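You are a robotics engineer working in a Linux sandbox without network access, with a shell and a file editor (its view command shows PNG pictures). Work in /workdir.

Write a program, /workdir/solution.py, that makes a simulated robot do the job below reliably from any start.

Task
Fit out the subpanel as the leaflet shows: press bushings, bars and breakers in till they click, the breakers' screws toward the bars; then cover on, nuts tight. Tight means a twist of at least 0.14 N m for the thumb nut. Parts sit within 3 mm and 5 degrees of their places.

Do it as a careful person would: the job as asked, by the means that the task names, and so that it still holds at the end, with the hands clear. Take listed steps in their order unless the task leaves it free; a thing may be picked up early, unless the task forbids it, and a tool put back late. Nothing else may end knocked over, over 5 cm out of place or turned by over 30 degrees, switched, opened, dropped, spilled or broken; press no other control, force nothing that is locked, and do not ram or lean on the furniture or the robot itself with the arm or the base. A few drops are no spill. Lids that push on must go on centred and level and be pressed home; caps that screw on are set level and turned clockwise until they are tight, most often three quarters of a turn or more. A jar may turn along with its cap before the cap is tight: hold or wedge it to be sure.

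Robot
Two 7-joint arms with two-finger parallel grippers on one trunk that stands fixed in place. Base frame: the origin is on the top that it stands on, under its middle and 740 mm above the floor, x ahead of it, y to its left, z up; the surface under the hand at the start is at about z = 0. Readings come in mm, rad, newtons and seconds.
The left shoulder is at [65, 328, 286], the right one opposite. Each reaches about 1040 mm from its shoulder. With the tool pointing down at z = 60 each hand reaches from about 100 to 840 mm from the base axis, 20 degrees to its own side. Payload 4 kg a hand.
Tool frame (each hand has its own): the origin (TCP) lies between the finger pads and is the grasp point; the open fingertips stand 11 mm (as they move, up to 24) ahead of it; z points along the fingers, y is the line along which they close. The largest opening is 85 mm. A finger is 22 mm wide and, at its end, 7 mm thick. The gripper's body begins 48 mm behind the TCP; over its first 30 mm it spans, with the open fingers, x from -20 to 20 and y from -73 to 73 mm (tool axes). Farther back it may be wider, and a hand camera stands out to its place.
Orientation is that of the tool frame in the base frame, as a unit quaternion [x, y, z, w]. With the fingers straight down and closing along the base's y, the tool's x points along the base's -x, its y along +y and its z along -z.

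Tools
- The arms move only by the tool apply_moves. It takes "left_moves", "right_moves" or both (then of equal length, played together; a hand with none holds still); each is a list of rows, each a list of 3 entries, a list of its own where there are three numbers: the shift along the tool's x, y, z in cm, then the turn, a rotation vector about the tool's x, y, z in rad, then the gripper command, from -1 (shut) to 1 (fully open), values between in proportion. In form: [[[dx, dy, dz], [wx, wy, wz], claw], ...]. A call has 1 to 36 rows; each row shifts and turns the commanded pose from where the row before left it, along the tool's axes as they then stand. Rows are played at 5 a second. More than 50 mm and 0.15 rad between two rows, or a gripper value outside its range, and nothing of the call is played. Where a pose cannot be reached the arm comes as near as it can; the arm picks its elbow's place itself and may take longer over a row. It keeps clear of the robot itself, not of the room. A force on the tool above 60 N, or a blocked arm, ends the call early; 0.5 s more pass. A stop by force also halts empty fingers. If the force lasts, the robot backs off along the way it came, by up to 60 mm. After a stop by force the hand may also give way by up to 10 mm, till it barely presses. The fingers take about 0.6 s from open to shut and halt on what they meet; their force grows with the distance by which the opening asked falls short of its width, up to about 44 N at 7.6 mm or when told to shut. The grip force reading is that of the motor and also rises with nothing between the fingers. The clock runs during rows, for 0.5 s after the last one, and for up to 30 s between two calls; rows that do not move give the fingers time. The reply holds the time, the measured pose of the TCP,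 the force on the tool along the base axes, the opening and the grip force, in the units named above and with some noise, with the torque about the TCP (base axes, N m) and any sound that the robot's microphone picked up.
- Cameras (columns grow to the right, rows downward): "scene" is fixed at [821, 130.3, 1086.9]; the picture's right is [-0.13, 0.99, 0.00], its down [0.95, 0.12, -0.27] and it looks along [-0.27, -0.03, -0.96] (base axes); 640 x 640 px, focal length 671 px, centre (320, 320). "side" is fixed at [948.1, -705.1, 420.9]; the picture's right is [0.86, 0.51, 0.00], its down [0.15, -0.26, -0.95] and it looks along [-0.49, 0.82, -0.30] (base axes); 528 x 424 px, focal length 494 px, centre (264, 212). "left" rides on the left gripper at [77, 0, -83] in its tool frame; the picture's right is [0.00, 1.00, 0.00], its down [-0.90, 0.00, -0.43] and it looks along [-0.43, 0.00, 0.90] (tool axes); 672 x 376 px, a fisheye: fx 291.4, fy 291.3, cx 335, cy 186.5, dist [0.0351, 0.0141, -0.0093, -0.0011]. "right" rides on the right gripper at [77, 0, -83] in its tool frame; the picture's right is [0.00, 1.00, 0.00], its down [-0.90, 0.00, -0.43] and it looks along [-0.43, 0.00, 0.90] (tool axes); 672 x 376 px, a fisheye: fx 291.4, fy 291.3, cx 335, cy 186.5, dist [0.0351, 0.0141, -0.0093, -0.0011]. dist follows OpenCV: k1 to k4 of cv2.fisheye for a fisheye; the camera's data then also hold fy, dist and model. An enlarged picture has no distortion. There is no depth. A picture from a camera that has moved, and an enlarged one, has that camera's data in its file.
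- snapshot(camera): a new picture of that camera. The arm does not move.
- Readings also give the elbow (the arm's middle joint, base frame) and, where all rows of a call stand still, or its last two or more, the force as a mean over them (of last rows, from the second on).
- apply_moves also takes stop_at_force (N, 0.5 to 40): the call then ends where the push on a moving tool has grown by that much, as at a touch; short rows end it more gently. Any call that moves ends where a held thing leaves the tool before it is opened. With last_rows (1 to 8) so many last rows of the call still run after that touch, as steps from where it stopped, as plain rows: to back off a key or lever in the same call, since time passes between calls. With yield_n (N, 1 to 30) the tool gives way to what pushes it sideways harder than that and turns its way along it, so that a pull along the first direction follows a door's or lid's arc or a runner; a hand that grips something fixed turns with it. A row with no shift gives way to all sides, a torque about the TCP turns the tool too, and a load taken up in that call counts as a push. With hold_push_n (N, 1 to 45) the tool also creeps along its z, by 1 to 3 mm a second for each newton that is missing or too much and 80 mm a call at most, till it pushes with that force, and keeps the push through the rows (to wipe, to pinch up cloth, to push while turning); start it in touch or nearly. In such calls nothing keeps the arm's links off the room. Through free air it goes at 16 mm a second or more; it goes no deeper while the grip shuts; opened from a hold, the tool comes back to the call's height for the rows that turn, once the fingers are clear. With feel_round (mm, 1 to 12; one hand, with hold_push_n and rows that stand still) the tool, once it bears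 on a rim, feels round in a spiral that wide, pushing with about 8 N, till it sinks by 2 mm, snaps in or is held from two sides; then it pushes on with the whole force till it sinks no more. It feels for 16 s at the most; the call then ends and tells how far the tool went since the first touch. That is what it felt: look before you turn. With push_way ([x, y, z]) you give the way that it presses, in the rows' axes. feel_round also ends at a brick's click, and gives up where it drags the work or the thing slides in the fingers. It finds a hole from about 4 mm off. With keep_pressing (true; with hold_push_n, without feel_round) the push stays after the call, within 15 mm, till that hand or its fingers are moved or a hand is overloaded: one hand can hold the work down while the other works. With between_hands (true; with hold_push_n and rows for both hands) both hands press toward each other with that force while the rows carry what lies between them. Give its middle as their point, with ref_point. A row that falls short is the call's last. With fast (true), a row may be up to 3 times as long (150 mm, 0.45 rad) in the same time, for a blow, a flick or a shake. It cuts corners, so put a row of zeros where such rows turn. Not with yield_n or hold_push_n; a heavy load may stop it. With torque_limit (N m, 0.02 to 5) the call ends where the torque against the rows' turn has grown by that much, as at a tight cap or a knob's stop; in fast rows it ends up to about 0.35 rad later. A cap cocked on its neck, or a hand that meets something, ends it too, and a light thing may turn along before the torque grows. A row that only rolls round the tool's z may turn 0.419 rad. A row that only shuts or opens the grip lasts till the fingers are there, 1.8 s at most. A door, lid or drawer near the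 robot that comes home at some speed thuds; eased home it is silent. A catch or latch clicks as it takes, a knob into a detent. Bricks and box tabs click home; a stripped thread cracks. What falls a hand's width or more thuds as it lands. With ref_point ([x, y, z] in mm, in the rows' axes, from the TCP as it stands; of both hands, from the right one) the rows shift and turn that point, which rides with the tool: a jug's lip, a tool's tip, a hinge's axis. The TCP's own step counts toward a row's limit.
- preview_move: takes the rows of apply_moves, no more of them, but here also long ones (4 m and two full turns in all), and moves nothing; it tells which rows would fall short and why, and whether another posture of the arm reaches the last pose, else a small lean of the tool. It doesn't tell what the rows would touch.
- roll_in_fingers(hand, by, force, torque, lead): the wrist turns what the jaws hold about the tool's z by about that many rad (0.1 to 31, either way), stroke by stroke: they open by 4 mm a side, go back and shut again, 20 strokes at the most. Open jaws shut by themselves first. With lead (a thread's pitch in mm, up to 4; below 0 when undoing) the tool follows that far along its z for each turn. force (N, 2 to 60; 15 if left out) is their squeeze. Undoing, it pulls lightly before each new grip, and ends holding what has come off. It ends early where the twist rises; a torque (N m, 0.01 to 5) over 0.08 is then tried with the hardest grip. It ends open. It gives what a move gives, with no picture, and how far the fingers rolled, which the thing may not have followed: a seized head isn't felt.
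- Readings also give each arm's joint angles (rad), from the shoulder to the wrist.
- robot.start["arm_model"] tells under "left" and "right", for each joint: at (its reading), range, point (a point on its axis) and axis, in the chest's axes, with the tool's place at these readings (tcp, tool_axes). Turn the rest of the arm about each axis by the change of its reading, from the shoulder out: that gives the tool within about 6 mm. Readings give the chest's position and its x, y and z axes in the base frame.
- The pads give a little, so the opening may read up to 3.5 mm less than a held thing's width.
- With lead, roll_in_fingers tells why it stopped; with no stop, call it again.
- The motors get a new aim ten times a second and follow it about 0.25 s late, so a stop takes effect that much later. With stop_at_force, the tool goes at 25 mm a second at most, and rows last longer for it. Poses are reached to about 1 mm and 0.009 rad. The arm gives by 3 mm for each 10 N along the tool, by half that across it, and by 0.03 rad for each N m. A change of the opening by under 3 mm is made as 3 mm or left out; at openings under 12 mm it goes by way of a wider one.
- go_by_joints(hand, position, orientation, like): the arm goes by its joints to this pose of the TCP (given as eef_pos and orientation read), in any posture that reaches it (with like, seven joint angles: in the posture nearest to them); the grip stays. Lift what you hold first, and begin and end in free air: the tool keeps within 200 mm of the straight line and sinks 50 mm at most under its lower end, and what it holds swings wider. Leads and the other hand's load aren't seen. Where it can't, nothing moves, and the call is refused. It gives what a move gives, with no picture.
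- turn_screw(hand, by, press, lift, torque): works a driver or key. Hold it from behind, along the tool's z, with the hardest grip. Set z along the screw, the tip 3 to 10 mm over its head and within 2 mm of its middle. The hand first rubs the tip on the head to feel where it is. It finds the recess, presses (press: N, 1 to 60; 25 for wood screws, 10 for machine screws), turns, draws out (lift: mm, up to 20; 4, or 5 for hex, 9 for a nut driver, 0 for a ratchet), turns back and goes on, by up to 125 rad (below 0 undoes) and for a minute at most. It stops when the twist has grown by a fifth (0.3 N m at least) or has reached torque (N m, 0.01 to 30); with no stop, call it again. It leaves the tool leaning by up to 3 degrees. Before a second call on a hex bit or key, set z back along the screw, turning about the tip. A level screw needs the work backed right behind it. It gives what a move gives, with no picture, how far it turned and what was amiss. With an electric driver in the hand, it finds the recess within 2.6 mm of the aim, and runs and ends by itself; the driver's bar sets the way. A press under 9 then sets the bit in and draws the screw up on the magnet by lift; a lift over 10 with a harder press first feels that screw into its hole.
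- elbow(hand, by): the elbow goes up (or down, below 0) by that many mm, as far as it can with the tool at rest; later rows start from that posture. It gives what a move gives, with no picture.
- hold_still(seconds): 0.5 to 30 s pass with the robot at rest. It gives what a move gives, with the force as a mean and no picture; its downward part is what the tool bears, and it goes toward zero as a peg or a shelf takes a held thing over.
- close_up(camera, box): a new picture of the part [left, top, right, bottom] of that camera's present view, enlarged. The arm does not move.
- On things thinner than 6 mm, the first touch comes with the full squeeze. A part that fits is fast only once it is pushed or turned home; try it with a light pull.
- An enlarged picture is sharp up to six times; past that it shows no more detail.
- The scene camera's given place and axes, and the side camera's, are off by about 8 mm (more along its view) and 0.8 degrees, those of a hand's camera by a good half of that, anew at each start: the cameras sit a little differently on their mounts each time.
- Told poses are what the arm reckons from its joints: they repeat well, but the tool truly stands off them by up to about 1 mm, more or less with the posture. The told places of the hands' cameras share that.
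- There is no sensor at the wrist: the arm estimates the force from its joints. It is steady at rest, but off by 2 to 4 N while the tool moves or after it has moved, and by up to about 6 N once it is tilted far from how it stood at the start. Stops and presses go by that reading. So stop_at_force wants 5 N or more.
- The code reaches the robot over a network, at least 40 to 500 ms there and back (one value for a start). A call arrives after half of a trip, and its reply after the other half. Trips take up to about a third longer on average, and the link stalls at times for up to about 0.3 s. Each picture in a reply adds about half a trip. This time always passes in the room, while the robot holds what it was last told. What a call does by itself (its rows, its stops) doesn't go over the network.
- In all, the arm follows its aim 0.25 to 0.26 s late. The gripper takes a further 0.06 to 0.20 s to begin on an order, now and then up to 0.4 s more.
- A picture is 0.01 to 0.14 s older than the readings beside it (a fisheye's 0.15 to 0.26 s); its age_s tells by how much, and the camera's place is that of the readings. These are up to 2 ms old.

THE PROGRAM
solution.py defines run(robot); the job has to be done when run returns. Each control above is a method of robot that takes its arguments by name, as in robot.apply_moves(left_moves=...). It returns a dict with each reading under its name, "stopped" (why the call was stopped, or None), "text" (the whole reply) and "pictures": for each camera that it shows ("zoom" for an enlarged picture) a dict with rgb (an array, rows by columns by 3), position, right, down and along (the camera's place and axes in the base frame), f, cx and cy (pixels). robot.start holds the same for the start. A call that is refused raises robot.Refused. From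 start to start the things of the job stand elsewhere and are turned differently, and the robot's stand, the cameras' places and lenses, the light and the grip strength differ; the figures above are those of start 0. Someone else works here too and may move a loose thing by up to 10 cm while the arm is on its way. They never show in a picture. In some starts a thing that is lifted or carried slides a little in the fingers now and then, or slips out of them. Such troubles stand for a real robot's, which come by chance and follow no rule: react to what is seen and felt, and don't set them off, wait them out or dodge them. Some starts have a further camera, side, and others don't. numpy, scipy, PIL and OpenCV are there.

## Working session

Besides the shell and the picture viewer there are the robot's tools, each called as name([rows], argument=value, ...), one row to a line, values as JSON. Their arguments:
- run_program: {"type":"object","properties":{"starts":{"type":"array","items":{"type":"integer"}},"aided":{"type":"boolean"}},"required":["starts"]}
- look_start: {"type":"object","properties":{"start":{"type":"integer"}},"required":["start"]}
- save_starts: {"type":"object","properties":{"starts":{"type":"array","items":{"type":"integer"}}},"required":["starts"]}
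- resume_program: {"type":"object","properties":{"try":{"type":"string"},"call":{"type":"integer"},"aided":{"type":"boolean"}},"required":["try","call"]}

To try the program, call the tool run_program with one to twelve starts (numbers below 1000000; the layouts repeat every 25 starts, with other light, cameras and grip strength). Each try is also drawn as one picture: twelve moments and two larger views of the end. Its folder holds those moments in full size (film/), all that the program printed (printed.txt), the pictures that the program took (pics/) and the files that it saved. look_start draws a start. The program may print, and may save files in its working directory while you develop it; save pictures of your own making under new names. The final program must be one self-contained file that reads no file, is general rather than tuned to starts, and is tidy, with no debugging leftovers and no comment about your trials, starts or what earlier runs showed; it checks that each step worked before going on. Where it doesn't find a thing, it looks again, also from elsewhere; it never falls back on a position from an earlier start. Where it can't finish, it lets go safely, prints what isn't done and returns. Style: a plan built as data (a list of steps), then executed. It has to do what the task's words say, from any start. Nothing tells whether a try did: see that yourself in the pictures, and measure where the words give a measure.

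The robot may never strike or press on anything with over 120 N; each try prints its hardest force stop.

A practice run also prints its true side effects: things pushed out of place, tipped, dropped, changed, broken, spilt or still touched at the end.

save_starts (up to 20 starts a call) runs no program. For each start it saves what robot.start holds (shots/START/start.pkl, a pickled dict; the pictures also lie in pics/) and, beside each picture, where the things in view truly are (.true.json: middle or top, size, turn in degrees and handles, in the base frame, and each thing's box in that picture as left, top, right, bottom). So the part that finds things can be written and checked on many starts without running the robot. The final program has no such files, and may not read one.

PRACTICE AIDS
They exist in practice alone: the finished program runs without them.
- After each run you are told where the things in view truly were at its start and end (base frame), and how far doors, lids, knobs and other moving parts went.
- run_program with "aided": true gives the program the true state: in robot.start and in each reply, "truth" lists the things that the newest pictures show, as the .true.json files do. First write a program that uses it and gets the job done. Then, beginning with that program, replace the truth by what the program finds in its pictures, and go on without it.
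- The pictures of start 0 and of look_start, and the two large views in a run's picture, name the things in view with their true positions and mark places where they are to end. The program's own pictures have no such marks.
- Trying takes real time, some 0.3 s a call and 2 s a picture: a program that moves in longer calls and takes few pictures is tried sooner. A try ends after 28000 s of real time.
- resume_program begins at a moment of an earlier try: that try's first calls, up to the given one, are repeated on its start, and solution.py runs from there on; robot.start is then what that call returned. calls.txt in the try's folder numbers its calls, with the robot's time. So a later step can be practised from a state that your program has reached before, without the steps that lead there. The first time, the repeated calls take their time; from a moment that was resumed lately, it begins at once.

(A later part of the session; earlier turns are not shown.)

```bash
cd /workdir/dev; cat src/i_job.py
```

```text
# ---------------------------------------------------------------- doing the job

PATIENCE, NUT_TWIST, NUT_PITCH, NUT_TRAVEL = 12, 0.25, 0.8, 4.2
PROBES = [0 * Z] + [circle(0, 0, radius, 0, 8)[k] for radius in (1.7, 3.4) for k in (0, 4, 2, 6, 1, 5, 3, 7)]


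class Lost(Trouble):
    """A part was looked for everywhere and not found."""
    weight = 4


class Job:
    """held: the grip of each hand that holds something; failures: tool frames that did not serve in this step."""

    def __init__(self, robot):
        self.rig = Rig(robot)
        self.cameras = Cameras(self.rig)
        self.world = World(self.rig, self.cameras)
        self.held, self.failures, self.step = {}, [], None
        self.unfound, self.retakes = {}, 0

    def planner(self):
        return Planner(self.rig, self.world, self.step, self.failures)

    # ---- getting about

    def move(self, hand, goal, opening=None):
        width = round(max(self.rig.width(hand), opening or 0))
        body = self.held[hand].body if hand in self.held else hand_shape(width).blocks
        self.rig.travel(hand, goal, body, np.r_[self.world.obstacles(), self.rig.blocks(OTHER[hand])], opening)

    def rise(self, hand, by):
        self.rig.sure(self.rig.go(hand, shifted(self.rig.aims[hand], Z * by), step=25))

    def park(self, *hands):
        for hand in hands:
            bearing, arm = SIDE[hand] * 65 * DEG, self.rig.arms[hand]
            goal = fingers_down(np.r_[arm.shoulder[:2], HIGH] + turn(Z * bearing) @ X * 430, bearing)
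            if self.world.bench is None:
                self.rise(hand, HIGH - self.rig.tool(hand)[2, 3])
                if self.rig.joints(hand)[1] < -0.2:
                    self.rise(hand, 30)
                    self.rig.sure(self.rig.by_joints(hand, goal, arm.posture(goal)))
            if gap(self.rig.tool(hand), goal)[0] > 20:
                self.move(hand, goal)

    # ---- getting ready

    def panel_sighting(self, camera, rough):
        view = self.cameras.look(camera, carry(rough, PANEL.shape.corners))
        score, frame = sight_panel(view, rough)
        if score < 0.5:
            raise Trouble(f"the {camera} camera does not show the panel clearly")
        return view.told, frame

    def calibrate(self, hand, rough):
        """Looks at the panel from three sides, and at the own fingers; gives the panel's frame."""
        arm, tools, sightings, pads = self.rig.arms[hand], [], [], []

        def ease(tool):
            angles = arm.posture(raised(tool, HIGH))
            return -1 if angles is None else min(0.25, arm.slack(angles))

        for yaw, lean in ((70, 0), (0, -22), (-70, 0)):
            bearing = heading(rough[:3, 3] - arm.shoulder) + SIDE[hand] * yaw * DEG
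            tools.append(max((self.cameras.aim(hand, rough[:3, 3] + Z * 25, 270, bearing, (lean + more) * DEG)
                              for more in (0, -12, 12, -24, 24)), key=ease))
        self.move(hand, raised(tools[0], HIGH))
        for tool in tools:
            self.rig.travel(hand, tool, hand_shape(85).blocks, np.r_[self.world.stand, BENCH.blocks(shifted(rough, Z * 100))])
            sightings.append(self.panel_sighting(hand, rough))
            view = self.cameras.look(hand, carry(self.rig.tool(hand), ball(PADS.middle, 65) * [0.4, 1, 0.4]))
            score, frame = sight_pads(view, self.rig.tool(hand))
            if score > 0.6:
                pads.append((view.told, frame, self.rig.tool(hand)))
        if not pads:
            raise Trouble(f"the {hand} camera does not show its fingers clearly")
        self.park(hand)
        return self.cameras.align(hand, sightings, pads)

    def get_ready(self):
        """Finds the panel, and corrects the three cameras' places by it."""
        self.park(*HANDS)
        self.cameras.mounts.update({camera: np.eye(4) for camera in self.cameras.mounts})
        rough = find_panel(self.cameras.overview())
        told, seen = self.panel_sighting("scene", rough)
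        mean = np.mean([self.calibrate(hand, rough) for hand in HANDS], 0)
        panel = pose(mean[:3, 3], turn(Z * heading(mean[:3, 0])))
        self.cameras.mounts["scene"] = inverse(told) @ panel @ inverse(seen) @ told
        self.world.panel, self.world.bench = panel, raised(panel, BOARD_TOP)

    # ---- knowing where everything is

    def look_for(self, lead):
        move = self.planner().looking(lead.middle)
        if move is None:
            return []
        self.failures.append(move.tool)
        self.park(OTHER[move.hand])
        self.move(move.hand, move.tool, 85)
        return self.world.discover(move.hand, lead)

    def follow_up(self, kind, leads):
        """Looks at one lead after another while a part of the kind is missing; gives what was seen."""
        found = []
        for lead in leads:
            found += self.look_for(lead)
            if not self.world.missing(kind):
                break
        return found

    def hunt(self, kinds):
        """Looks with the hands' cameras for what is missing of these kinds, in the likeliest places first."""
        world, found = self.world, []
        for leads in (world.leads_to, world.hints, world.everywhere):
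            for kind in kinds:
                if world.missing(kind) and (leads != world.everywhere or kind is self.step.kind):
                    if leads == world.hints:
                        self.park(*HANDS)
                    found += self.follow_up(kind, leads(kind))
            world.admit(found, FAINT if leads == world.everywhere else LIKELY)
        self.unfound.update({kind: world.missing(kind) for kind in kinds})

    def at_hand(self):
        return [part for part in self.world.loose if part.kind is self.step.kind]

    def take_stock(self):
        """Accounts for every part, since one that is not known of could be knocked or built in."""
        self.park(*HANDS)
        self.world.survey()
        if not self.at_hand():
            self.unfound.pop(self.step.kind, None)
        self.hunt([kind for kinds in FAMILIES for kind in kinds
                   if kind.clamps and self.world.missing(kind) > self.unfound.get(kind, 0)])
        self.unfound = {kind: min(count, self.world.missing(kind)) for kind, count in self.unfound.items()}
        self.world.leads = []
        if not self.at_hand():
            raise Lost(f"no {self.step.kind.name} is seen")

    # ---- taking, passing on and letting go

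    def holds(self, hand):
        return self.rig.asked[hand] == 0 and self.rig.width(hand) > 6

    def holds_squarely(self, hand, grip):
        return self.holds(hand) and -4.5 < self.rig.width(hand) - grip.width < 2.5

    def keeps(self, hand):
        if not self.holds(hand):
            raise Trouble(f"the {self.held[hand].kind.name} has left the {hand} hand")

    def close_on(self, hand, grip, tool, opening):
        """Goes in, feeling for anything in the way, and shuts the fingers."""
        start = backed(tool, 30)
        self.rig.sure(self.rig.go(hand, start, opening))
        self.rig.settle(hand, start)
        stopped = self.rig.go(hand, tool, step=5, stop_at_force=10)["stopped"]
        fault = f"did not get to the {grip.kind.name}: {stopped}"
        if gap(self.rig.tool(hand), tool)[0] < 3:
            self.rig.grip(hand, 0)
            if self.holds_squarely(hand, grip):
                self.held[hand] = grip
                return
            fault = f"shut to {self.rig.width(hand)} mm, not on the {grip.kind.name}"
            self.rig.grip(hand, opening)
        self.failures.append(tool)
        self.rig.go(hand, start, step=25)
        raise Trouble(f"the {hand} hand {fault}")

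    def choose(self):
        """The next move to take a part; where there is none, the parts are first looked at again from close by."""
        move = self.planner().next_pick()
        if move is None:
            for part in self.at_hand():
                self.world.doubt(part)
            self.hunt([self.step.kind])
            move = self.planner().next_pick()
        if move is None:
            raise Trouble(f"no {self.step.kind.name} can be taken")
        return move

    def pick(self, move):
        hand, part = move.hand, move.part
        self.park(OTHER[hand])
        if part.kind is COVER and not self.world.over_panel(part.corners).any():
            self.sight_open_panel_for_cover(move)
        for _ in range(3):
            self.failures.append(move.tool)
            self.move(hand, backed(move.tool, LOOK_BACK), move.opening)
            self.world.inspect(hand, part)
            self.failures.pop()
            move = self.planner().picking([part], [hand])
            if move is None:
                raise Trouble(f"the {part.kind.name} lies otherwise than it seemed")
            distance, angle = gap(self.rig.tool(hand), backed(move.tool, LOOK_BACK))
            if distance < 30 and angle < 0.3:
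                break
        self.move(hand, backed(move.tool, LOOK_BACK), move.opening)
        try:
            self.close_on(hand, move.grip, move.tool, move.opening)
        except Trouble:
            self.world.doubt(part)
            self.world.ghosts.append(part.middle)
            raise
        self.world.loose.remove(part)
        self.world.lifted.add(part.kind)
        self.rise(hand, max(30, 100 - part.corners[:, 2].min()))

    def sight_open_panel_for_cover(self, move):
        seating = self.planner().seating(move.hand, move.grip)
        if seating:
            self.move(move.hand, shifted(seating.tool, Z * 130))
            self.world.measure_panel(move.hand)

    def examine(self, hand, holder):
        """Measures with one hand's camera how the part sits in the holder's fingers."""
        grip, tool = self.held[holder], self.rig.tool(holder)
        if not self.holds_squarely(holder, grip):
            raise Trouble(f"the {grip.kind.name} has slipped in the {holder} hand")
        expected = grip.part(tool)
        view = self.cameras.look(hand, np.r_[expected.corners, ball(expected.middle, grip.kind.shape.radius + 8)])
        seen = in_fingers(expected, tool, carry(tool, Z * (fingertip(grip.width) - 5)), view, hand == holder)
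        if seen.score < 0.25:
            raise Trouble(f"the {grip.kind.name} is not seen in the {holder} hand")
        self.held[holder] = Grip(seen.kind, inverse(seen.frame) @ tool, grip.width, grip.seats, measured=True)
        return seen

    def hand_over(self, move):
        giver, taker, opening = move.hand, OTHER[move.hand], min(85, move.taker.width + 14)
        self.move(giver, move.tool)
        for _ in range(2):
            tool = self.held[giver].part(self.rig.tool(giver)).frame @ move.taker.frame
            self.move(taker, backed(tool, STANDOFF), opening)
            part = self.examine(taker, giver)
            distance, angle = gap(tool, part.frame @ move.taker.frame)
            if part.kind is not move.taker.kind or angle > 1:
                self.park(taker)
                return
            if distance < 5 and angle < 0.1:
                break
        tool = part.frame @ move.taker.frame
        if distances(move.taker.hand(tool, 14), self.rig.blocks(giver)).min() < 1:
            raise Trouble(f"the {part.kind.name} has slid too far to be passed on")
        self.close_on(taker, move.taker, tool, opening)
        del self.held[giver]
        self.rig.grip(giver, move.opening)
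        self.rig.sure(self.rig.go(giver, backed(self.rig.tool(giver), 70), step=25))
        self.park(giver)

    def lower(self, hand, tool, beyond):
        """Goes down to the tool's frame and beyond until something is felt."""
        self.rig.go(hand, shifted(tool, -Z * beyond), step=2.5, stop_at_force=7)
        self.keeps(hand)

    def height_over(self, hand, tool):
        return self.rig.tool(hand)[2, 3] - tool[2, 3]

    def release(self, hand):
        """Counts the held part as lying where it now is."""
        part = self.held.pop(hand).part(self.rig.tool(hand))
        part.score = SURE
        self.world.loose.append(part)
        return part

    def let_go(self, hand, opening):
        for _ in range(3):
            if self.rig.force(hand)[2] > 8:
                self.rig.go(hand, shifted(self.rig.aims[hand], Z * (self.rig.force(hand)[2] - 4) / STIFFNESS))
        part = self.release(hand)
        self.rig.grip(hand, opening)
        return part

    def set_down(self, hand):
        move = self.planner().setting_down(hand, self.held[hand])
        if move is None:
            raise Trouble(f"there is no room to lay the {self.held[hand].kind.name} down")
        self.failures.append(move.tool)
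        self.move(hand, shifted(move.tool, Z * HOVER))
        self.rig.sure(self.rig.go(hand, shifted(move.tool, Z * 25)))
        self.lower(hand, move.tool, 14)
        self.let_go(hand, max(move.opening, self.rig.width(hand) + 8))
        self.rise(hand, LOOK_BACK)

    # ---- bringing a part to its seat

    def in_hand(self, hand):
        return [self.held[hand].part(self.rig.tool(hand)).screen] if hand in self.held else []

    def sight_open_panel(self, hand):
        self.world.measure_panel(hand, self.in_hand(hand))

    def sight_nothing(self, hand):
        """The cover hides the panel, which was measured just before the cover was taken."""

    def sight_stud(self, hand):
        if hand in self.held:
            self.world.measure_stud(hand, self.step.place, self.in_hand(hand))

    def hover(self, hand):
        """Measures the held part and its seat from just above; gives the move that seats it."""
        for _ in range(3):
            move = self.planner().seating(hand, self.held[hand])
            if move:
                self.move(hand, shifted(move.tool, Z * HOVER))
                self.examine(hand, hand)
                self.step.sight(self, hand)
                move = self.planner().seating(hand, self.held[hand])
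            if move and gap(self.rig.tool(hand), move.tool)[1] < 0.3:
                return move
        raise Trouble(f"the {self.step.kind.name} sits badly in the {hand} hand")

    def probe(self, hand, tool):
        """Touches down at the tool's frame, then all round it while the part stands on the rim of its seat."""
        step, clicks, touches = self.step, self.rig.clicks, []

        def touch(offset):
            target = shifted(tool, self.world.panel[:3, :3] @ (offset + np.array(step.aside) / 4))
            if touches:
                clear = tool[2, 3] + max(step.touch + 7, self.height_over(hand, tool) + 3)
                self.rise(hand, clear - self.rig.aims[hand][2, 3])
            self.rig.sure(self.rig.go(hand, raised(target, self.rig.aims[hand][2, 3])))
            self.lower(hand, target, 6)
            if step.forces and self.rig.clicks == clicks and 1.8 < self.height_over(hand, tool) - step.touch < 5:
                self.rig.push(hand, step.forces[0])
            return self.height_over(hand, tool) - step.touch

        for offset in PROBES:
            height = touch(offset)
            touches.append((height + 0.15 * np.linalg.norm(offset), offset))
            if self.rig.clicks > clicks:
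                return height < 4
            if height < max(1.8, np.median([each for each, _ in touches]) - 2.5):
                return True
        return touch(min(touches, key=lambda each: each[0])[1]) < 4

    def bring_home(self, hand):
        """Lowers the held part into its seat; gives the move that has it there."""
        for _ in range(2):
            move = self.hover(hand)
            beside = shifted(move.tool, self.world.panel[:3, :3] @ self.step.aside + Z * self.step.above)
            self.rig.sure(self.rig.go(hand, shifted(beside, Z * (HOVER - self.step.above))))
            if not self.rig.go(hand, beside, step=5, stop_at_force=10)["stopped"]:
                drift = (self.rig.tool(hand) - beside)[:3, 3] * [1, 1, 0]
                if self.probe(hand, shifted(move.tool, -drift)):
                    return move
            self.keeps(hand)
            self.rise(hand, HOVER - self.height_over(hand, move.tool))
        self.failures.append(move.tool)
        self.unfound.clear()
        self.world.leads.append(Part(self.step.kind, self.world.panel @ self.step.seat, SURE))
        raise Trouble(f"the {self.step.kind.name} does not go into its place")

    def in_place(self, hand, part, within=3.5):
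        """Whether the hand's camera shows the part on the step's seat."""
        seat = self.world.panel @ self.step.seat
        view = self.cameras.look(hand, ball(carry(seat, part.kind.shape.middle), part.kind.shape.radius + 15))
        seen = near_seat(part.kind, seat, view, self.world.screens(part)[1:])
        if seen.score > 0.3:
            part.frame = seen.frame
        return seen.score > 0.25 and seen.lies_on(seat, within)

    def retake(self):
        """Grips a part that has come to lie on the step's seat; gives the move that has it there, or None."""
        step, seat = self.step, self.world.panel @ self.step.seat
        part = next((part for part in self.at_hand() if part.lies_on(seat, 9)), None)
        may_be_fast = step.kind is NUT or (step.forces and self.clicked())
        if part is None or (self.retakes > 1 and not may_be_fast):
            return None
        self.retakes += 1
        move = Planner(self.rig, self.world, step, self.failures, part).retaking()
        if move:
            self.failures.append(move.tool)
            self.park(OTHER[move.hand])
            self.move(move.hand, shifted(move.tool, Z * LOOK_BACK), move.opening)
            step.sight(self, move.hand)
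        if not (move and self.in_place(move.hand, part, step.leeway)):
            raise Trouble(f"the {step.kind.name} lies badly on its seat")
        move.tool = self.world.panel @ step.seat @ inverse(seat) @ move.tool
        self.close_on(move.hand, move.grip, shifted(move.tool, Z * step.touch / 2), move.opening)
        self.world.loose.remove(part)
        return move

    # ---- making it fast

    def clicked(self):
        """Whether more clicks were heard than the parts that are known to be in account for."""
        return self.rig.clicks > len(self.world.seats)

    def press_from_above(self, hand, yaw):
        """Presses on the part with the tips of the shut fingers until it clicks."""
        top = carry(self.world.panel @ self.step.seat, self.step.top)
        tool, clicks = fingers_down(top + Z * fingertip(0), yaw), self.rig.clicks
        self.rig.grip(hand, 0)
        self.rig.sure(self.rig.go(hand, shifted(tool, Z * 15)))
        self.rig.go(hand, shifted(tool, -Z * 5), step=2.5, stop_at_force=7)
        for force in (30, 38, 45):
            if self.rig.clicks == clicks:
                self.rig.push(hand, force)
        for _ in range(6):
            if self.rig.clicks == clicks and 35 < self.rig.force(hand)[2] < 51:
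                self.rig.go(hand, shifted(self.rig.aims[hand], -Z * 1.5))
        self.rig.go(hand, shifted(tool, Z * HOVER), step=20)

    def press_in(self, move, clicks):
        """Presses the part until it clicks: in the grip first, then with shut fingers from above."""
        hand = move.hand
        for force in self.step.forces:
            if self.rig.clicks == clicks:
                self.rig.push(hand, force)
        part = self.let_go(hand, move.opening)
        self.rise(hand, HOVER)
        if self.rig.clicks == clicks:
            if not self.in_place(hand, part):
                raise Trouble(f"the {part.kind.name} stands badly in its place")
            self.press_from_above(hand, heading(move.tool[:3, 0]))
        if not self.clicked():
            raise Trouble(f"the {part.kind.name} did not click")
        return part

    def lay_on(self, move, _):
        self.rig.push(move.hand, 10)
        part = self.let_go(move.hand, move.opening)
        self.rise(move.hand, HOVER + 40)
        if not self.in_place(move.hand, part):
            raise Trouble("the cover does not lie flat on the panel")
        return part

    def screw_on(self, move, _):
        """Turns the nut until the twist stops it twice running."""
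        hand, tight = move.hand, False
        self.rig.push(hand, 5)
        nut = self.release(hand)
        for _ in range(6):
            if not tight:
                reply = self.rig.call("roll_in_fingers", hand=hand, by=24, force=20, torque=NUT_TWIST, lead=NUT_PITCH)
                tight = "twist" in (reply["stopped"] or "") and reply["fingers rolled"] < 1
        self.rig.grip(hand, max(move.opening, self.rig.width(hand)))
        self.rise(hand, HOVER)
        if not (self.in_place(hand, nut, self.step.leeway) and tight):
            raise Trouble("the nut is not tight on the cover")
        return nut

    # ---- one step of the plan

    def advance(self):
        """Brings the step nearer to its end; tells whether it is done."""
        clicks, move = self.rig.clicks, None
        if not self.held:
            self.take_stock()
            move = self.retake()
            if move is None:
                self.pick(self.choose())
        if move is None:
            (hand, grip), planner = next(iter(self.held.items())), self.planner()
            if planner.seating(hand, grip):
                move = self.bring_home(hand)
            elif planner.handing(hand, grip):
                self.hand_over(planner.handing(hand, grip))
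            else:
                self.set_down(hand)
        if move:
            self.world.loose.remove(self.step.action(self, move, clicks))
            self.world.seats.append((self.step.kind, self.step.seat))
        return move is not None

    def fit_part(self, step):
        if step is not self.step:
            self.step, self.failures, self.retakes = step, [], 0
        if not any(self.advance() for _ in range(10)):
            raise Trouble(f"the {step.kind.name} cannot be brought upright")

    def recover(self):
        """Notes where a part was dropped, lays down what is still held and takes the hands clear."""
        for hand in sorted(HANDS, key=lambda hand: hand in self.held):
            tool = self.rig.tool(hand)
            if hand in self.held:
                self.rig.grip(hand, 0)
                if not self.holds(hand):
                    grip = self.held.pop(hand)
                    self.world.leads.append(self.world.fallen(grip.kind, grip.part(tool).frame, SURE))
            if tool[2, 3] < 170:
                self.rig.go(hand, shifted(tool, Z * 60), step=20)
            if hand in self.held:
                self.set_down(hand)
            self.park(hand)

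    def persist(self, name, action):
        """Tries an action until it works, tidying up after each failure; tells whether it did."""
        spent = 0
        while spent < PATIENCE:
            try:
                if spent:
                    self.recover()
                action()
                return True
            except Trouble as trouble:
                print(f"{name}: {trouble}")
                spent += trouble.weight
        return False


# ---------------------------------------------------------------- the plan

@dataclass(eq=False)
class Step:
    """One part to go to its place, which is given in the panel's frame.

    The part comes down `aside` from its seat until it is `above` it, and first bears on it `touch` mm high.
    It is pressed with the `forces` in the grip, and after that on its `top`.  It counts as on its seat
    when it is seen within `leeway`.  The hand may lean by `steepest`.
    """
    name: str
    kind: Kind
    place: tuple
    action: callable = Job.press_in
    sight: callable = Job.sight_open_panel
    aside: tuple = (0, 0, 0)
    above: float = 12.0
    touch: float = 0.0
    forces: tuple = ()
    top: tuple = (0, 0, 0)
    leeway: float = 3.5
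    steepest: float = 32 * DEG

    @property
    def seat(self):
        return pose(self.place)


SLOTS = [("60 A", 1.5), ("20 A", 3), ("15 A", 4), ("15 A", 5), ("30 A", 6), ("20 A", 7), ("15 A", 8)]
PLAN = [
    *(Step(f"bushing {number}", KINDS["bushing"], (x, y, 2.0), touch=1.4, forces=(15, 24), top=(0, 0, 16))
      for number, (x, y) in enumerate(HOLES, 1)),
    *(Step(name, KINDS[name], (x, y, FLOOR), touch=2.8, forces=(15, 24, 32), top=(0, 0, 21))
      for name, (x, y) in HOLDERS.items()),
    *(Step(f"{rating} breaker in slot {int(slot)}", KINDS[f"{rating} breaker"], (slot_x(slot), 0, SLOT_FLOOR),
           aside=(2.5, 0, 0), touch=1.7, forces=(15, 24, 32), top=(0, -9, 58), steepest=20 * DEG)
      for rating, slot in SLOTS),
    Step("cover", COVER, (0, 0, RIM), Job.lay_on, Job.sight_nothing, above=26, steepest=8 * DEG),
    *(Step(f"thumb nut {number}", NUT, (x, y, RIM + 2), Job.screw_on, Job.sight_stud, above=18, touch=NUT_TRAVEL,
           leeway=7, steepest=5 * DEG) for number, (x, y) in enumerate(STUDS, 1)),
]


def run(robot):
    job, left = Job(robot), list(PLAN)
    if job.persist("getting ready", job.get_ready):
        while left and job.persist(left[0].name, partial(job.fit_part, left[0])):
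            left.pop(0)
    job.persist("taking the hands clear", job.recover)
    print("Not done: " + ", ".join(step.name for step in left) if left else "The subpanel is fitted out.")
```

```bash
cd /workdir/dev; cat src/a_geom.py src/b_shapes.py
```

```text
"""Fits out the subpanel: bushings, bars, breakers, cover, thumb nuts.

Parts are found by fitting their known shapes to the edges in the pictures.  A part that lies on
its side is turned upright by passing it from one hand to the other.  Units: mm, rad, N.
"""
from dataclasses import dataclass, field
from functools import cached_property, lru_cache, partial
from itertools import product

import cv2
import numpy as np
from scipy.optimize import least_squares
from scipy.spatial.transform import Rotation

X, Y, Z = np.eye(3)
DEG = np.pi / 180
FINGERS_DOWN = np.diag([-1.0, 1.0, -1.0])


# ---------------------------------------------------------------- geometry

def turn(vector):
    return cv2.Rodrigues(np.asarray(vector, float))[0]


def turn_of(matrix):
    return Rotation.from_matrix(matrix[:3, :3]).as_rotvec()


def pose(place=(0, 0, 0), axes=None):
    out = np.eye(4)
    out[:3, 3] = place
    if axes is not None:
        out[:3, :3] = axes
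    return out


def spin(vector):
    return pose(axes=turn(vector))


def inverse(frame):
    return pose(-frame[:3, :3].T @ frame[:3, 3], frame[:3, :3].T)


def carry(frame, points):
    return np.asarray(points, float) @ frame[:3, :3].T + frame[:3, 3]


def shifted(frame, by):
    return pose(by) @ frame


def raised(frame, height):
    return shifted(frame, Z * (height - frame[2, 3]))


def as_frame(six):
    return pose(six[:3], turn(six[3:]))


def as_six(frame):
    return np.r_[frame[:3, 3], turn_of(frame)]


def unit(vectors):
    return vectors / (np.linalg.norm(vectors, axis=-1, keepdims=True) + 1e-12)


def gap(a, b):
    """Distance and angle between two frames."""
    cosine = (np.trace(a[:3, :3].T @ b[:3, :3]) - 1) / 2
    return np.linalg.norm(a[:3, 3] - b[:3, 3]), np.arccos(np.clip(cosine, -1, 1))


def swing_between(a, b):
    """The least turn that brings one direction onto another."""
    axis = np.cross(a, b)
    return unit(axis) * np.arctan2(np.linalg.norm(axis), a @ b)


def heading(vector):
    return np.arctan2(vector[1], vector[0])


def rectangle(x0, x1, y0, y1, z, inset=0.0):
    x0, x1, y0, y1 = x0 + inset, x1 - inset, y0 + inset, y1 - inset
    return np.array([[x0, y0, z], [x1, y0, z], [x1, y1, z], [x0, y1, z]], float)


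def circle(x, y, radius, z, count=20):
    angles = np.arange(count) * 2 * np.pi / count
    return np.c_[x + radius * np.cos(angles), y + radius * np.sin(angles), np.full(count, z)]


def ball(centre, radius):
    return centre + radius * np.r_[np.eye(3), -np.eye(3)]


def backed(tool, by):
    return tool @ pose(-Z * by)


def tilt_of(tool):
    """How far the fingers point from straight down."""
    return np.arccos(np.clip(-tool[2, 2], -1, 1))


class Shape:
    """Convex solids with sample points on their edges and on their coloured faces."""

    def __init__(self, spacing=2.5):
        self.spacing = spacing
        self.solids, self.boxes, self.corners = [], [], []
        self._edges, self._patches = [], []

    def edge(self, a, b, left, right, smooth=False):
        count = max(1, int(np.linalg.norm(b - a) / self.spacing + 0.37))
        for share in (np.arange(count) + 0.5) / count:
            self._edges.append(np.r_[a + share * (b - a), unit(b - a), left, right, smooth])

    def outline(self, ring, normal=Z):
        for a, b in zip(ring, np.roll(ring, -1, 0)):
            self.edge(a, b, normal, normal)
        return self

    def paint(self, label, low, high, normal):
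        """Marks a face by four points within it."""
        low, high = np.array(low, float), np.array(high, float)
        for shares in ((0.25, 0.25, 0.25), (0.25, 0.75, 0.75), (0.75, 0.25, 0.75), (0.75, 0.75, 0.25)):
            self._patches.append((label, np.r_[low + shares * (high - low), normal]))
        return self

    def paint_box(self, label, low, high):
        for axis, (side, corner) in product(range(3), ((-1, low), (1, high))):
            flat = np.arange(3) == axis
            self.paint(label, np.where(flat, corner, low), np.where(flat, corner, high), side * flat)
        return self

    def loft(self, rings, edges=True, foot=True):
        """A convex solid through level rings, listed from the bottom up."""
        rings = np.array(rings)
        ahead = np.roll(rings, -1, 1)
        sides = unit(np.cross((ahead - rings)[:-1], rings[1:] - rings[:-1]))
        count = rings.shape[1]
        normals = np.r_[sides.reshape(-1, 3), [-Z, Z]]
        points = np.r_[rings[:-1].reshape(-1, 3), rings[[0, -1], 0]]
        self.solids.append(np.c_[normals, (normals * points).sum(1)])
        self.corners.append(rings.reshape(-1, 3))
        self.boxes.append((rings.min((0, 1)), rings.max((0, 1))))
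        if edges:
            faces = np.r_[np.tile(-Z, (1, count, 1)), sides, np.tile(Z, (1, count, 1))]
            for level, k in product(range(len(rings)), range(count)):
                if level or foot:
                    self.edge(rings[level, k], ahead[level, k], faces[level, k], faces[level + 1, k])
                if level and rings[level, k, 2] - rings[level - 1, k, 2] > self.spacing:
                    self.edge(rings[level - 1, k], rings[level, k], sides[level - 1, k - 1],
                              sides[level - 1, k], count > 4)
        return self

    def block(self, x0, x1, y0, y1, z0, z1, below=0.0, above=0.0, **options):
        levels = [(z0, below)] + [(z0 + below, 0)] * bool(below) + [(z1 - above, 0)] * bool(above)
        return self.loft([rectangle(x0, x1, y0, y1, *level) for level in levels + [(z1, above)]], **options)

    def drum(self, x, y, radius, z0, z1, above=0.0, **options):
        levels = [(radius, z0)] + [(radius, z1 - above)] * bool(above) + [(radius - above, z1)]
        return self.loft([circle(x, y, *level) for level in levels], **options)

    def sink_top(self, by):
        """Lets edges show that lie this far below the top of the last solid."""
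        self.solids[-1][-1, 3] -= by
        return self

    def done(self):
        table = np.array(self._edges).reshape(-1, 13)
        self.points, self.tangents, self.left, self.right = (table[:, k:k + 3] for k in (0, 3, 6, 9))
        self.smooth = table[:, 12] > 0
        self.labels = np.array([label for label, _ in self._patches])
        self.patches = np.array([row for _, row in self._patches]).reshape(-1, 6)
        self.corners = np.concatenate(self.corners)
        self.centres, self.halves = np.mean(self.boxes, 1), np.ptp(self.boxes, axis=1) / 2
        self.low, self.high = self.corners.min(0), self.corners.max(0)
        self.middle, self.radius = (self.low + self.high) / 2, np.linalg.norm(self.high - self.low) / 2
        self.grain = max(1.0, self.radius / 100)
        return self

    def hides(self, frame, eye, points, margin=0.0):
        """Which of the points cannot be seen from the eye because this shape stands in the way."""
        back = inverse(frame)
        start, rays = carry(back, points), carry(back, eye) - carry(back, points)
        lengths = np.linalg.norm(rays, axis=1)
        rays /= lengths[:, None]
        hidden = np.zeros(len(start), bool)
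        near = np.flatnonzero(np.linalg.norm(np.cross(self.middle - start, rays), axis=1) < self.radius + margin)
        for planes in self.solids if len(near) else ():
            room = planes[:, 3] + margin - 0.15 - start[near] @ planes[:, :3].T
            rate = rays[near] @ planes[:, :3].T + 1e-12
            enter = np.where(rate < 0, room / rate, 0).max(1)
            leave = np.where(rate > 0, room / rate, np.inf).min(1)
            hidden[near] |= (np.maximum(enter, 0) < leave) & (enter < lengths[near])
        return hidden

    def edges_seen_from(self, eye):
        sight = unit(eye - self.points)
        left, right = (self.left * sight).sum(1), (self.right * sight).sum(1)
        facing = np.where(self.smooth, left * right < 0, np.maximum(left, right) > 0.03)
        index = np.flatnonzero(facing & (np.abs((self.tangents * sight).sum(1)) < 0.95))
        return index[~self.hides(np.eye(4), eye, self.points[index])]

    def blocks(self, frame):
        """The boxes round the solids, as rows of centre, half sizes and axes."""
        rows = np.empty((len(self.boxes), 15))
        rows[:, :3], rows[:, 3:6], rows[:, 6:] = carry(frame, self.centres), self.halves, frame[:3, :3].ravel()
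        return rows


def outside(points, blocks):
    """For each block and point, how far the point lies outside the block along the block's three axes."""
    return np.abs((points - blocks[:, None, :3]) @ blocks[:, 6:].reshape(-1, 3, 3)) - blocks[:, None, 3:6]


def distances(one, other, beyond=30.0):
    """For each block of `one`, a lower bound of its distance from `other`; below zero they overlap."""
    out = np.full(len(one), float(beyond))
    radii, middle = np.sqrt((one[:, 3:6] ** 2).sum(1)) + beyond, one[:, :3].mean(0)
    other = other[outside(middle, other).max((1, 2)) < (np.sqrt(((one[:, :3] - middle) ** 2).sum(1)) + radii).max()]
    k, i = np.nonzero((np.maximum(outside(one[:, :3], other), 0) ** 2).sum(2) < radii ** 2)
    one, other = one[i], other[k]
    a, b = one[:, 6:].reshape(-1, 3, 3), other[:, 6:].reshape(-1, 3, 3)
    rows_a, rows_b = a.transpose(0, 2, 1), b.transpose(0, 2, 1)

    def parted(axes, pairs):
        spans = np.abs(axes @ a[pairs]) @ one[pairs, 3:6, None] + np.abs(axes @ b[pairs]) @ other[pairs, 3:6, None]
        return (np.abs(axes @ (other[pairs, :3] - one[pairs, :3])[..., None]) - spans).max((1, 2), initial=-np.inf)

    found = parted(np.concatenate([rows_a, rows_b], 1), slice(None))
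    close = np.flatnonzero(found < beyond)
    crossed = np.cross(rows_a[close, :, None], rows_b[close, None]).reshape(-1, 9, 3)
    found[close] = np.maximum(found[close], parted(unit(crossed + 1e-6 * rows_a[close, :1]), close))
    np.minimum.at(out, i, found)
    return out
# ---------------------------------------------------------------- the things of the job
# Panel frame: x along the row of slots, y toward the cable holes, z up from the board it stands on.

BOARD_TOP, PITCH, FLOOR, SLOT_FLOOR, RIM = 14.0, 25.4, 6.7, 12.2, 56.0
HOLES = [(x, 68.0) for x in (-75.0, -15.0, 45.0)]
STUDS = [(108.0, 82.0), (-108.0, -82.0)]
HOLDERS = {"neutral bar": (-30.0, -68.7), "ground bar": (70.0, -68.7)}


def slot_x(number):
    return (number - 4.5) * PITCH


def panel_shape():
    shape = Shape(3.0)
    for x in map(slot_x, range(1, 9)):
        shape.outline(rectangle(x - 5.2, x + 5.2, 13.8, 30.2, SLOT_FLOOR))
        shape.paint("mark", (x - 5, 14, SLOT_FLOOR), (x + 5, 30, SLOT_FLOOR), Z)
        shape.outline(rectangle(x - 9.7, x + 9.7, -8.7, 8.7, SLOT_FLOOR))
    shape.outline(rectangle(-125, 125, -100, 100, RIM)).outline(rectangle(-122, 122, -97, 97, RIM))
    for side in (1, -1):
        shape.block(*sorted((side * 122, side * 125)), -100, 100, 0, RIM, edges=False)
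        shape.block(-125, 125, *sorted((side * 97, side * 100)), 0, RIM, edges=False)
    for x, y in STUDS:
        shape.block(x - 7, x + 7, y - 7, y + 7, FLOOR, RIM, foot=False).drum(x, y, 2.5, RIM, 69.5, edges=False)
    for x, y in HOLES:
        shape.outline(circle(x, y, 11, FLOOR))
    return shape.block(-107.5, 107.5, -39.3, 39.3, FLOOR, SLOT_FLOOR, edges=False).block(
        -125, 125, -100, 100, 0, FLOOR, edges=False).done()


def breaker_shape(poles):
    half, toggle = 12.7 * poles - 0.6, 12.7 * poles - 7.8
    shape = Shape()
    shape.block(0.7 - half, half - 0.7, -35, 35, 0, 6.5, below=1.6).block(-half, half, -35.7, 35.7, 6.5, 43.6)
    shape.block(-half, half, -21.8, 21.8, 43.6, 57.9, above=1.4).block(-toggle, toggle, 2.2, 10.6, 57.9, 65.3)
    for x in (np.arange(poles) - (poles - 1) / 2) * PITCH:
        shape.outline(circle(x, -29, 5.2, 44.6, 12))
        shape.outline(rectangle(x - 5.1, x + 5.1, 20, 34.7, -36.2)[:, [0, 2, 1]], -Y)
        shape.paint("metal", (x - 5, -36.2, 20), (x + 5, -36.2, 34), -Y)
        shape.paint("metal", (x - 4.5, -33.5, 44.6), (x + 4.5, -24.5, 44.6), Z)
    shape.paint_box("mark", (-toggle, 2.4, 58), (toggle, 10.8, 65.3))
    for side in (1, -1):
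        shape.paint("body", (side * half, -36, 0), (side * half, 36, 44), side * X)
        shape.paint("body", (-half, side * 12, 58), (half, side * 22, 58), Z)
    return shape.paint("body", (-half, 36, 7), (half, 36, 44), Y).done()


def bar_shape(half, screws, pitch):
    shape = Shape(2.0)
    shape.block(-half, half, -7, 7, 0, 9, below=1.2).block(2.4 - half, half - 2.4, -6.1, 6.1, 9, 20.6)
    for x in (np.arange(screws) - (screws - 1) / 2) * pitch:
        shape.outline(circle(x, 0, 3, 21, 8))
        for side in (1, -1):
            shape.outline(circle(x, 14.5, 2, side * 6.2, 6)[:, [0, 2, 1]], side * Y)
    for side in (1, -1):
        shape.paint("mark", (-half, side * 7, 1), (half, side * 7, 9), side * Y)
        shape.paint("body", (-half, side * 6.1, 9), (half, side * 6.1, 12), side * Y)
        shape.paint("body", (-half, side * 3.5, 20.6), (half, side * 6, 20.6), Z)
    return shape.paint("mark", (-half, -7, 0), (half, 7, 0), -Z).done()


def painted_round(shape, radius, z0, z1):
    for way in (X, Y, -X, -Y):
        across = 0.4 * radius * np.cross(way, Z)
        shape.paint("body", radius * way - across + z0 * Z, radius * way + across + z1 * Z, way)
    return shape


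def bushing_shape():
    shape = Shape().drum(0, 0, 10.6, 0, 5.8).drum(0, 0, 14.2, 5.8, 16, above=0.6).sink_top(1.6)
    shape.outline(circle(0, 0, 8.6, 16)).outline(circle(0, 0, 7, 14.4)).outline(circle(0, 0, 7, 0), -Z)
    shape.paint("body", (-15.4, -15.4, 16), (15.4, 15.4, 16), Z).paint("body", (-12.4, -12.4, 0), (12.4, 12.4, 0), -Z)
    return painted_round(shape, 14.3, 6, 16).done()


def nut_shape():
    shape = Shape().drum(0, 0, 10.2, 0, 11)
    for z, way in ((11, Z), (0, -Z)):
        shape.outline(circle(0, 0, 3.7, z, 10), way).paint("body", (-10, -10, z), (10, 10, z), way)
    return painted_round(shape, 10.3, 0, 11).done()


def cover_shape():
    shape = Shape(4.0).outline(rectangle(-125, 125, -100, 100, 2)).outline(rectangle(-102.2, 102.2, -22.8, 22.8, 2))
    for side, (x, y) in zip((1, -1), STUDS):
        shape.block(-125, 125, *sorted((side * 22.8, side * 100)), 0, 2, edges=False)
        shape.block(*sorted((side * 102.2, side * 125)), -22.8, 22.8, 0, 2, edges=False)
        shape.block(-29, 29, side * 56 - 6, side * 56 + 6, 2, 20, above=1.2).outline(circle(x, y, 3.3, 2, 8))
        shape.paint("body", (-125, side * 70, 2), (125, side * 100, 2), Z)
    return shape.done()


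def leaflet_shape():
    shape = Shape(8.0).block(-210, 210, 0, 316, -3, 0, edges=False).outline(rectangle(-210, 210, 0, 316, 0))
    for side, label in ((1, "right"), (-1, "left")):
        shape.paint("body", (side * 200, 0, 0), (side * 206, 160, 0), Z)
        shape.paint(label, (side * 216, 0, 0), (side * 232, 160, 0), Z)
    return shape.paint("front", (-300, -12, 0), (300, -8, 0), Z).done()


def tray_shape():
    shape = Shape(4.0).block(-60, 60, -60, 60, 0, 26)
    return shape.paint("body", (-60, -60, 26), (60, 60, 26), Z).done()


def bench_shape():
    """The table, the board, and the stops that hold the panel on it."""
    shape = Shape(200.0).block(-900, 900, -400, 900, -60, -BOARD_TOP).block(-360, 360, -220, 120, -BOARD_TOP, 0)
    return shape.block(-138, -125, -30, 30, 0, 12).block(125, 138, -30, 30, 0, 12).block(-30, 30, -113, -100, 0, 12).done()


def bench_edges():
    """The board's sides and the table's front."""
    spans = [(-360, 360, y, y + 0.1) for y in (-220, 120)] + [(x, x + 0.1, -220, 120) for x in (-360, 360)]
    return [Shape(1e3).block(*span, -BOARD_TOP, 0).done() for span in spans + [(-700, 700, -500, -262)]]


def fingertip(opening):
    """How far the fingertips stand ahead of the TCP."""
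    return np.sqrt(57.5 ** 2 - (opening / 2 - 5.7) ** 2) - 33


def pads_shape():
    """The edges of the wide open finger pads that the hand's own camera sees; their corners are rounded."""
    shape, tip = Shape(1.5), fingertip(85)
    for side in (1, -1):
        face, seam, back = side * np.array([42.7, 44.1, 49.3])
        shape.block(-9, 9, *sorted((face + 2 * side, face + 3 * side)), tip - 20, tip - 10, edges=False)
        for ends in (((11, seam, -36), (11, seam, -5)), ((11, back, -20), (11, back, -5)),
                     ((-11, face, -30), (-11, face, -5)), ((-6, face, 0), (6, face, 0)),
                     ((9.5, face, -1.5), (9.5, back, -1.5)), ((11, seam, -37.5), (11, back, -37.5))):
            shape.edge(*(np.array(ends) + Z * tip), X, X)
    return shape.done()


@lru_cache(None)
def hand_shape(opening, with_wrist=True):
    shape, tip, face = Shape(), fingertip(opening), opening / 2
    finger = [(11, face, face + 7.5, tip - 38, tip), (11, face + 7.5, face + 13, tip - 42, tip - 4),
              (19.5, 0.4 * face + 4, face + 17, tip - 62, tip - 37), (13.5, face + 6, face + 23, tip - 50, tip - 41),
              (13.5, face + 6, face + 31, tip - 62, tip - 45), (20, 0, 73, -100, min(tip - 62, -48))]
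    for side, (x, y0, y1, z0, z1) in product((1, -1), finger):
        shape.block(-x, x, *sorted((side * y0, side * y1)), z0, z1, edges=False)
    shape.block(-20, 20, -30, 30, -80, -48, edges=False)
    if with_wrist:
        for box in ((-60, 46, -46, 46, -130, -72), (62, 105, -20, 20, -118, -76),
                    (-48, 95, -52, 52, -190, -130), (-50, 50, -50, 50, -350, -190)):
            shape.block(*box, edges=False)
    return shape.done()


@dataclass(eq=False)
class Clamp:
    """Two faces that the fingers can take, the point between them, and how far the tips may pass that point."""
    axis: np.ndarray
    width: float
    centre: tuple
    depth: float
    seats: bool = False


def breaker_clamps(half):
    clamps = [Clamp(Y, 44, (x, 0, 51), 6, True) for x in (0, 2.5)]
    for x in (half - 10, 10 - half):
        clamps += [Clamp(Y, 72, (x, 0, 22), 10), Clamp(Z, 58, (x, -12, 29), 8)]
        clamps += [Clamp(Z, 44, (x, y, 22), 8) for y in (-35, 35)]
    return clamps + [Clamp(X, 2 * half, (0, y, 29), 10) for y in (-22, 0, 22)]


def round_clamps(width, middle, depth, height):
    clamps = [Clamp(axis, width, (0, 0, middle), depth, True) for axis in (X, Y)]
    return clamps + [Clamp(Z, height, (0, 0, height / 2), depth)]


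def bar_clamps(half):
    clamps = [Clamp(Y, 12.2, (x, 0, 15), 4, True) for x in (0, -8, 8)]
    if half < 38:
        clamps.append(Clamp(X, 2 * half, (0, 0, 7), 4))
    for x in (half - 9, 0, 9 - half):
        clamps += [Clamp(Z, 21, (x, 0, 10.5), 4), Clamp(Y, 14, (x, 0, 5), 4)]
    return clamps + [Clamp(Y, 12.2, (x, 0, 15), 4) for x in (half - 12, 12 - half)]


@dataclass(eq=False)
class Kind:
    """A sort of thing.

    rests: the ways it comes to lie, the upright one first, each with the turn after which it repeats.
    turns: how many turns about its z leave it the same.  leans: whether it often lies tilted on something.
    """
    name: str
    shape: Shape
    colours: dict
    rests: list
    count: int = 1
    clamps: list = field(default_factory=list)
    turns: int = 1
    leans: bool = False
    reversible: bool = False

    @property
    def small(self):
        return self.shape.radius < 80

    @property
    def round(self):
        return self.turns > 2

    @cached_property
    def symmetries(self):
        return [spin(Z * FULL * k / self.turns) for k in range(self.turns)]

    @cached_property
    def flip(self):
        return pose(2 * self.shape.middle, turn(X * np.pi))

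    @cached_property
    def aliases(self):
        """The turns that leave it the same and bring other sides to the fingers."""
        turns = self.symmetries[:max(1, self.turns // 2)]
        return turns + [self.flip @ same for same in turns if self.reversible]


def breaker(name, shape, body, toggle, count):
    rests = [(UPRIGHT, FULL), (turn(Y * np.pi / 2), FULL), (turn(-Y * np.pi / 2), FULL)]
    return Kind(name, shape, {"body": body, "mark": toggle, "metal": "brass"}, rests, count,
                breaker_clamps(shape.high[0]), leans=True)


def bar(name, shape, body, base):
    return Kind(name, shape, {"body": body, "mark": base}, [(UPRIGHT, np.pi), (turn(X * 94 * DEG), FULL)], 1,
                bar_clamps(shape.high[0]), 2, True)


UPRIGHT, FULL = np.eye(3), 2 * np.pi
ROUND_RESTS = [(UPRIGHT, 0.01), (turn(X * np.pi), 0.01)] + [(turn(way * np.pi / 2), FULL) for way in (X, Y, -X, -Y)]
BENCH, BENCH_EDGES, PADS, SINGLE = bench_shape(), bench_edges(), pads_shape(), breaker_shape(1)
STUD = Shape(1.0).drum(0, 0, 2.5, 0, 10, foot=False).done()
PANEL = Kind("panel", panel_shape(), {"mark": "coral"}, [(UPRIGHT, FULL)])
KINDS = {kind.name: kind for kind in (
    Kind("bushing", bushing_shape(), {"body": "coral"}, ROUND_RESTS, 3,
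         round_clamps(28, 11, 4, 16) + [Clamp(Y, 21, (0, 0, 2), 3)], 24),
    Kind("nut", nut_shape(), {"body": "silver"}, ROUND_RESTS, 2, round_clamps(20.4, 7, 2.5, 11), 24,
         reversible=True),
    bar("neutral bar", bar_shape(42, 9, 8.5), "silver", "white"),
    bar("ground bar", bar_shape(28, 6, 8.0), "brass", "green"),
    breaker("60 A breaker", breaker_shape(2), "black", "orange", 1),
    breaker("30 A breaker", SINGLE, "white", "green", 1),
    breaker("20 A breaker", SINGLE, "grey", "red", 2),
    breaker("15 A breaker", SINGLE, "black", "blue", 3),
    Kind("cover", cover_shape(), {"body": "grey"}, [(UPRIGHT, np.pi)], 1,
         [Clamp(Y, 12, (0, y, 11), 7.5, True) for y in (-56, 56)], 2, True),
    Kind("leaflet", leaflet_shape(), {"body": "white", "left": "dull", "right": "dull", "front": "dull"},
         [(turn(-Z * 0.3) @ turn(X * 57 * DEG), 0.6)]),
    Kind("tray", tray_shape(), {"body": "red"}, [(UPRIGHT, np.pi / 2)]))}
COVER, NUT, LEAFLET = KINDS["cover"], KINDS["nut"], KINDS["leaflet"]
```

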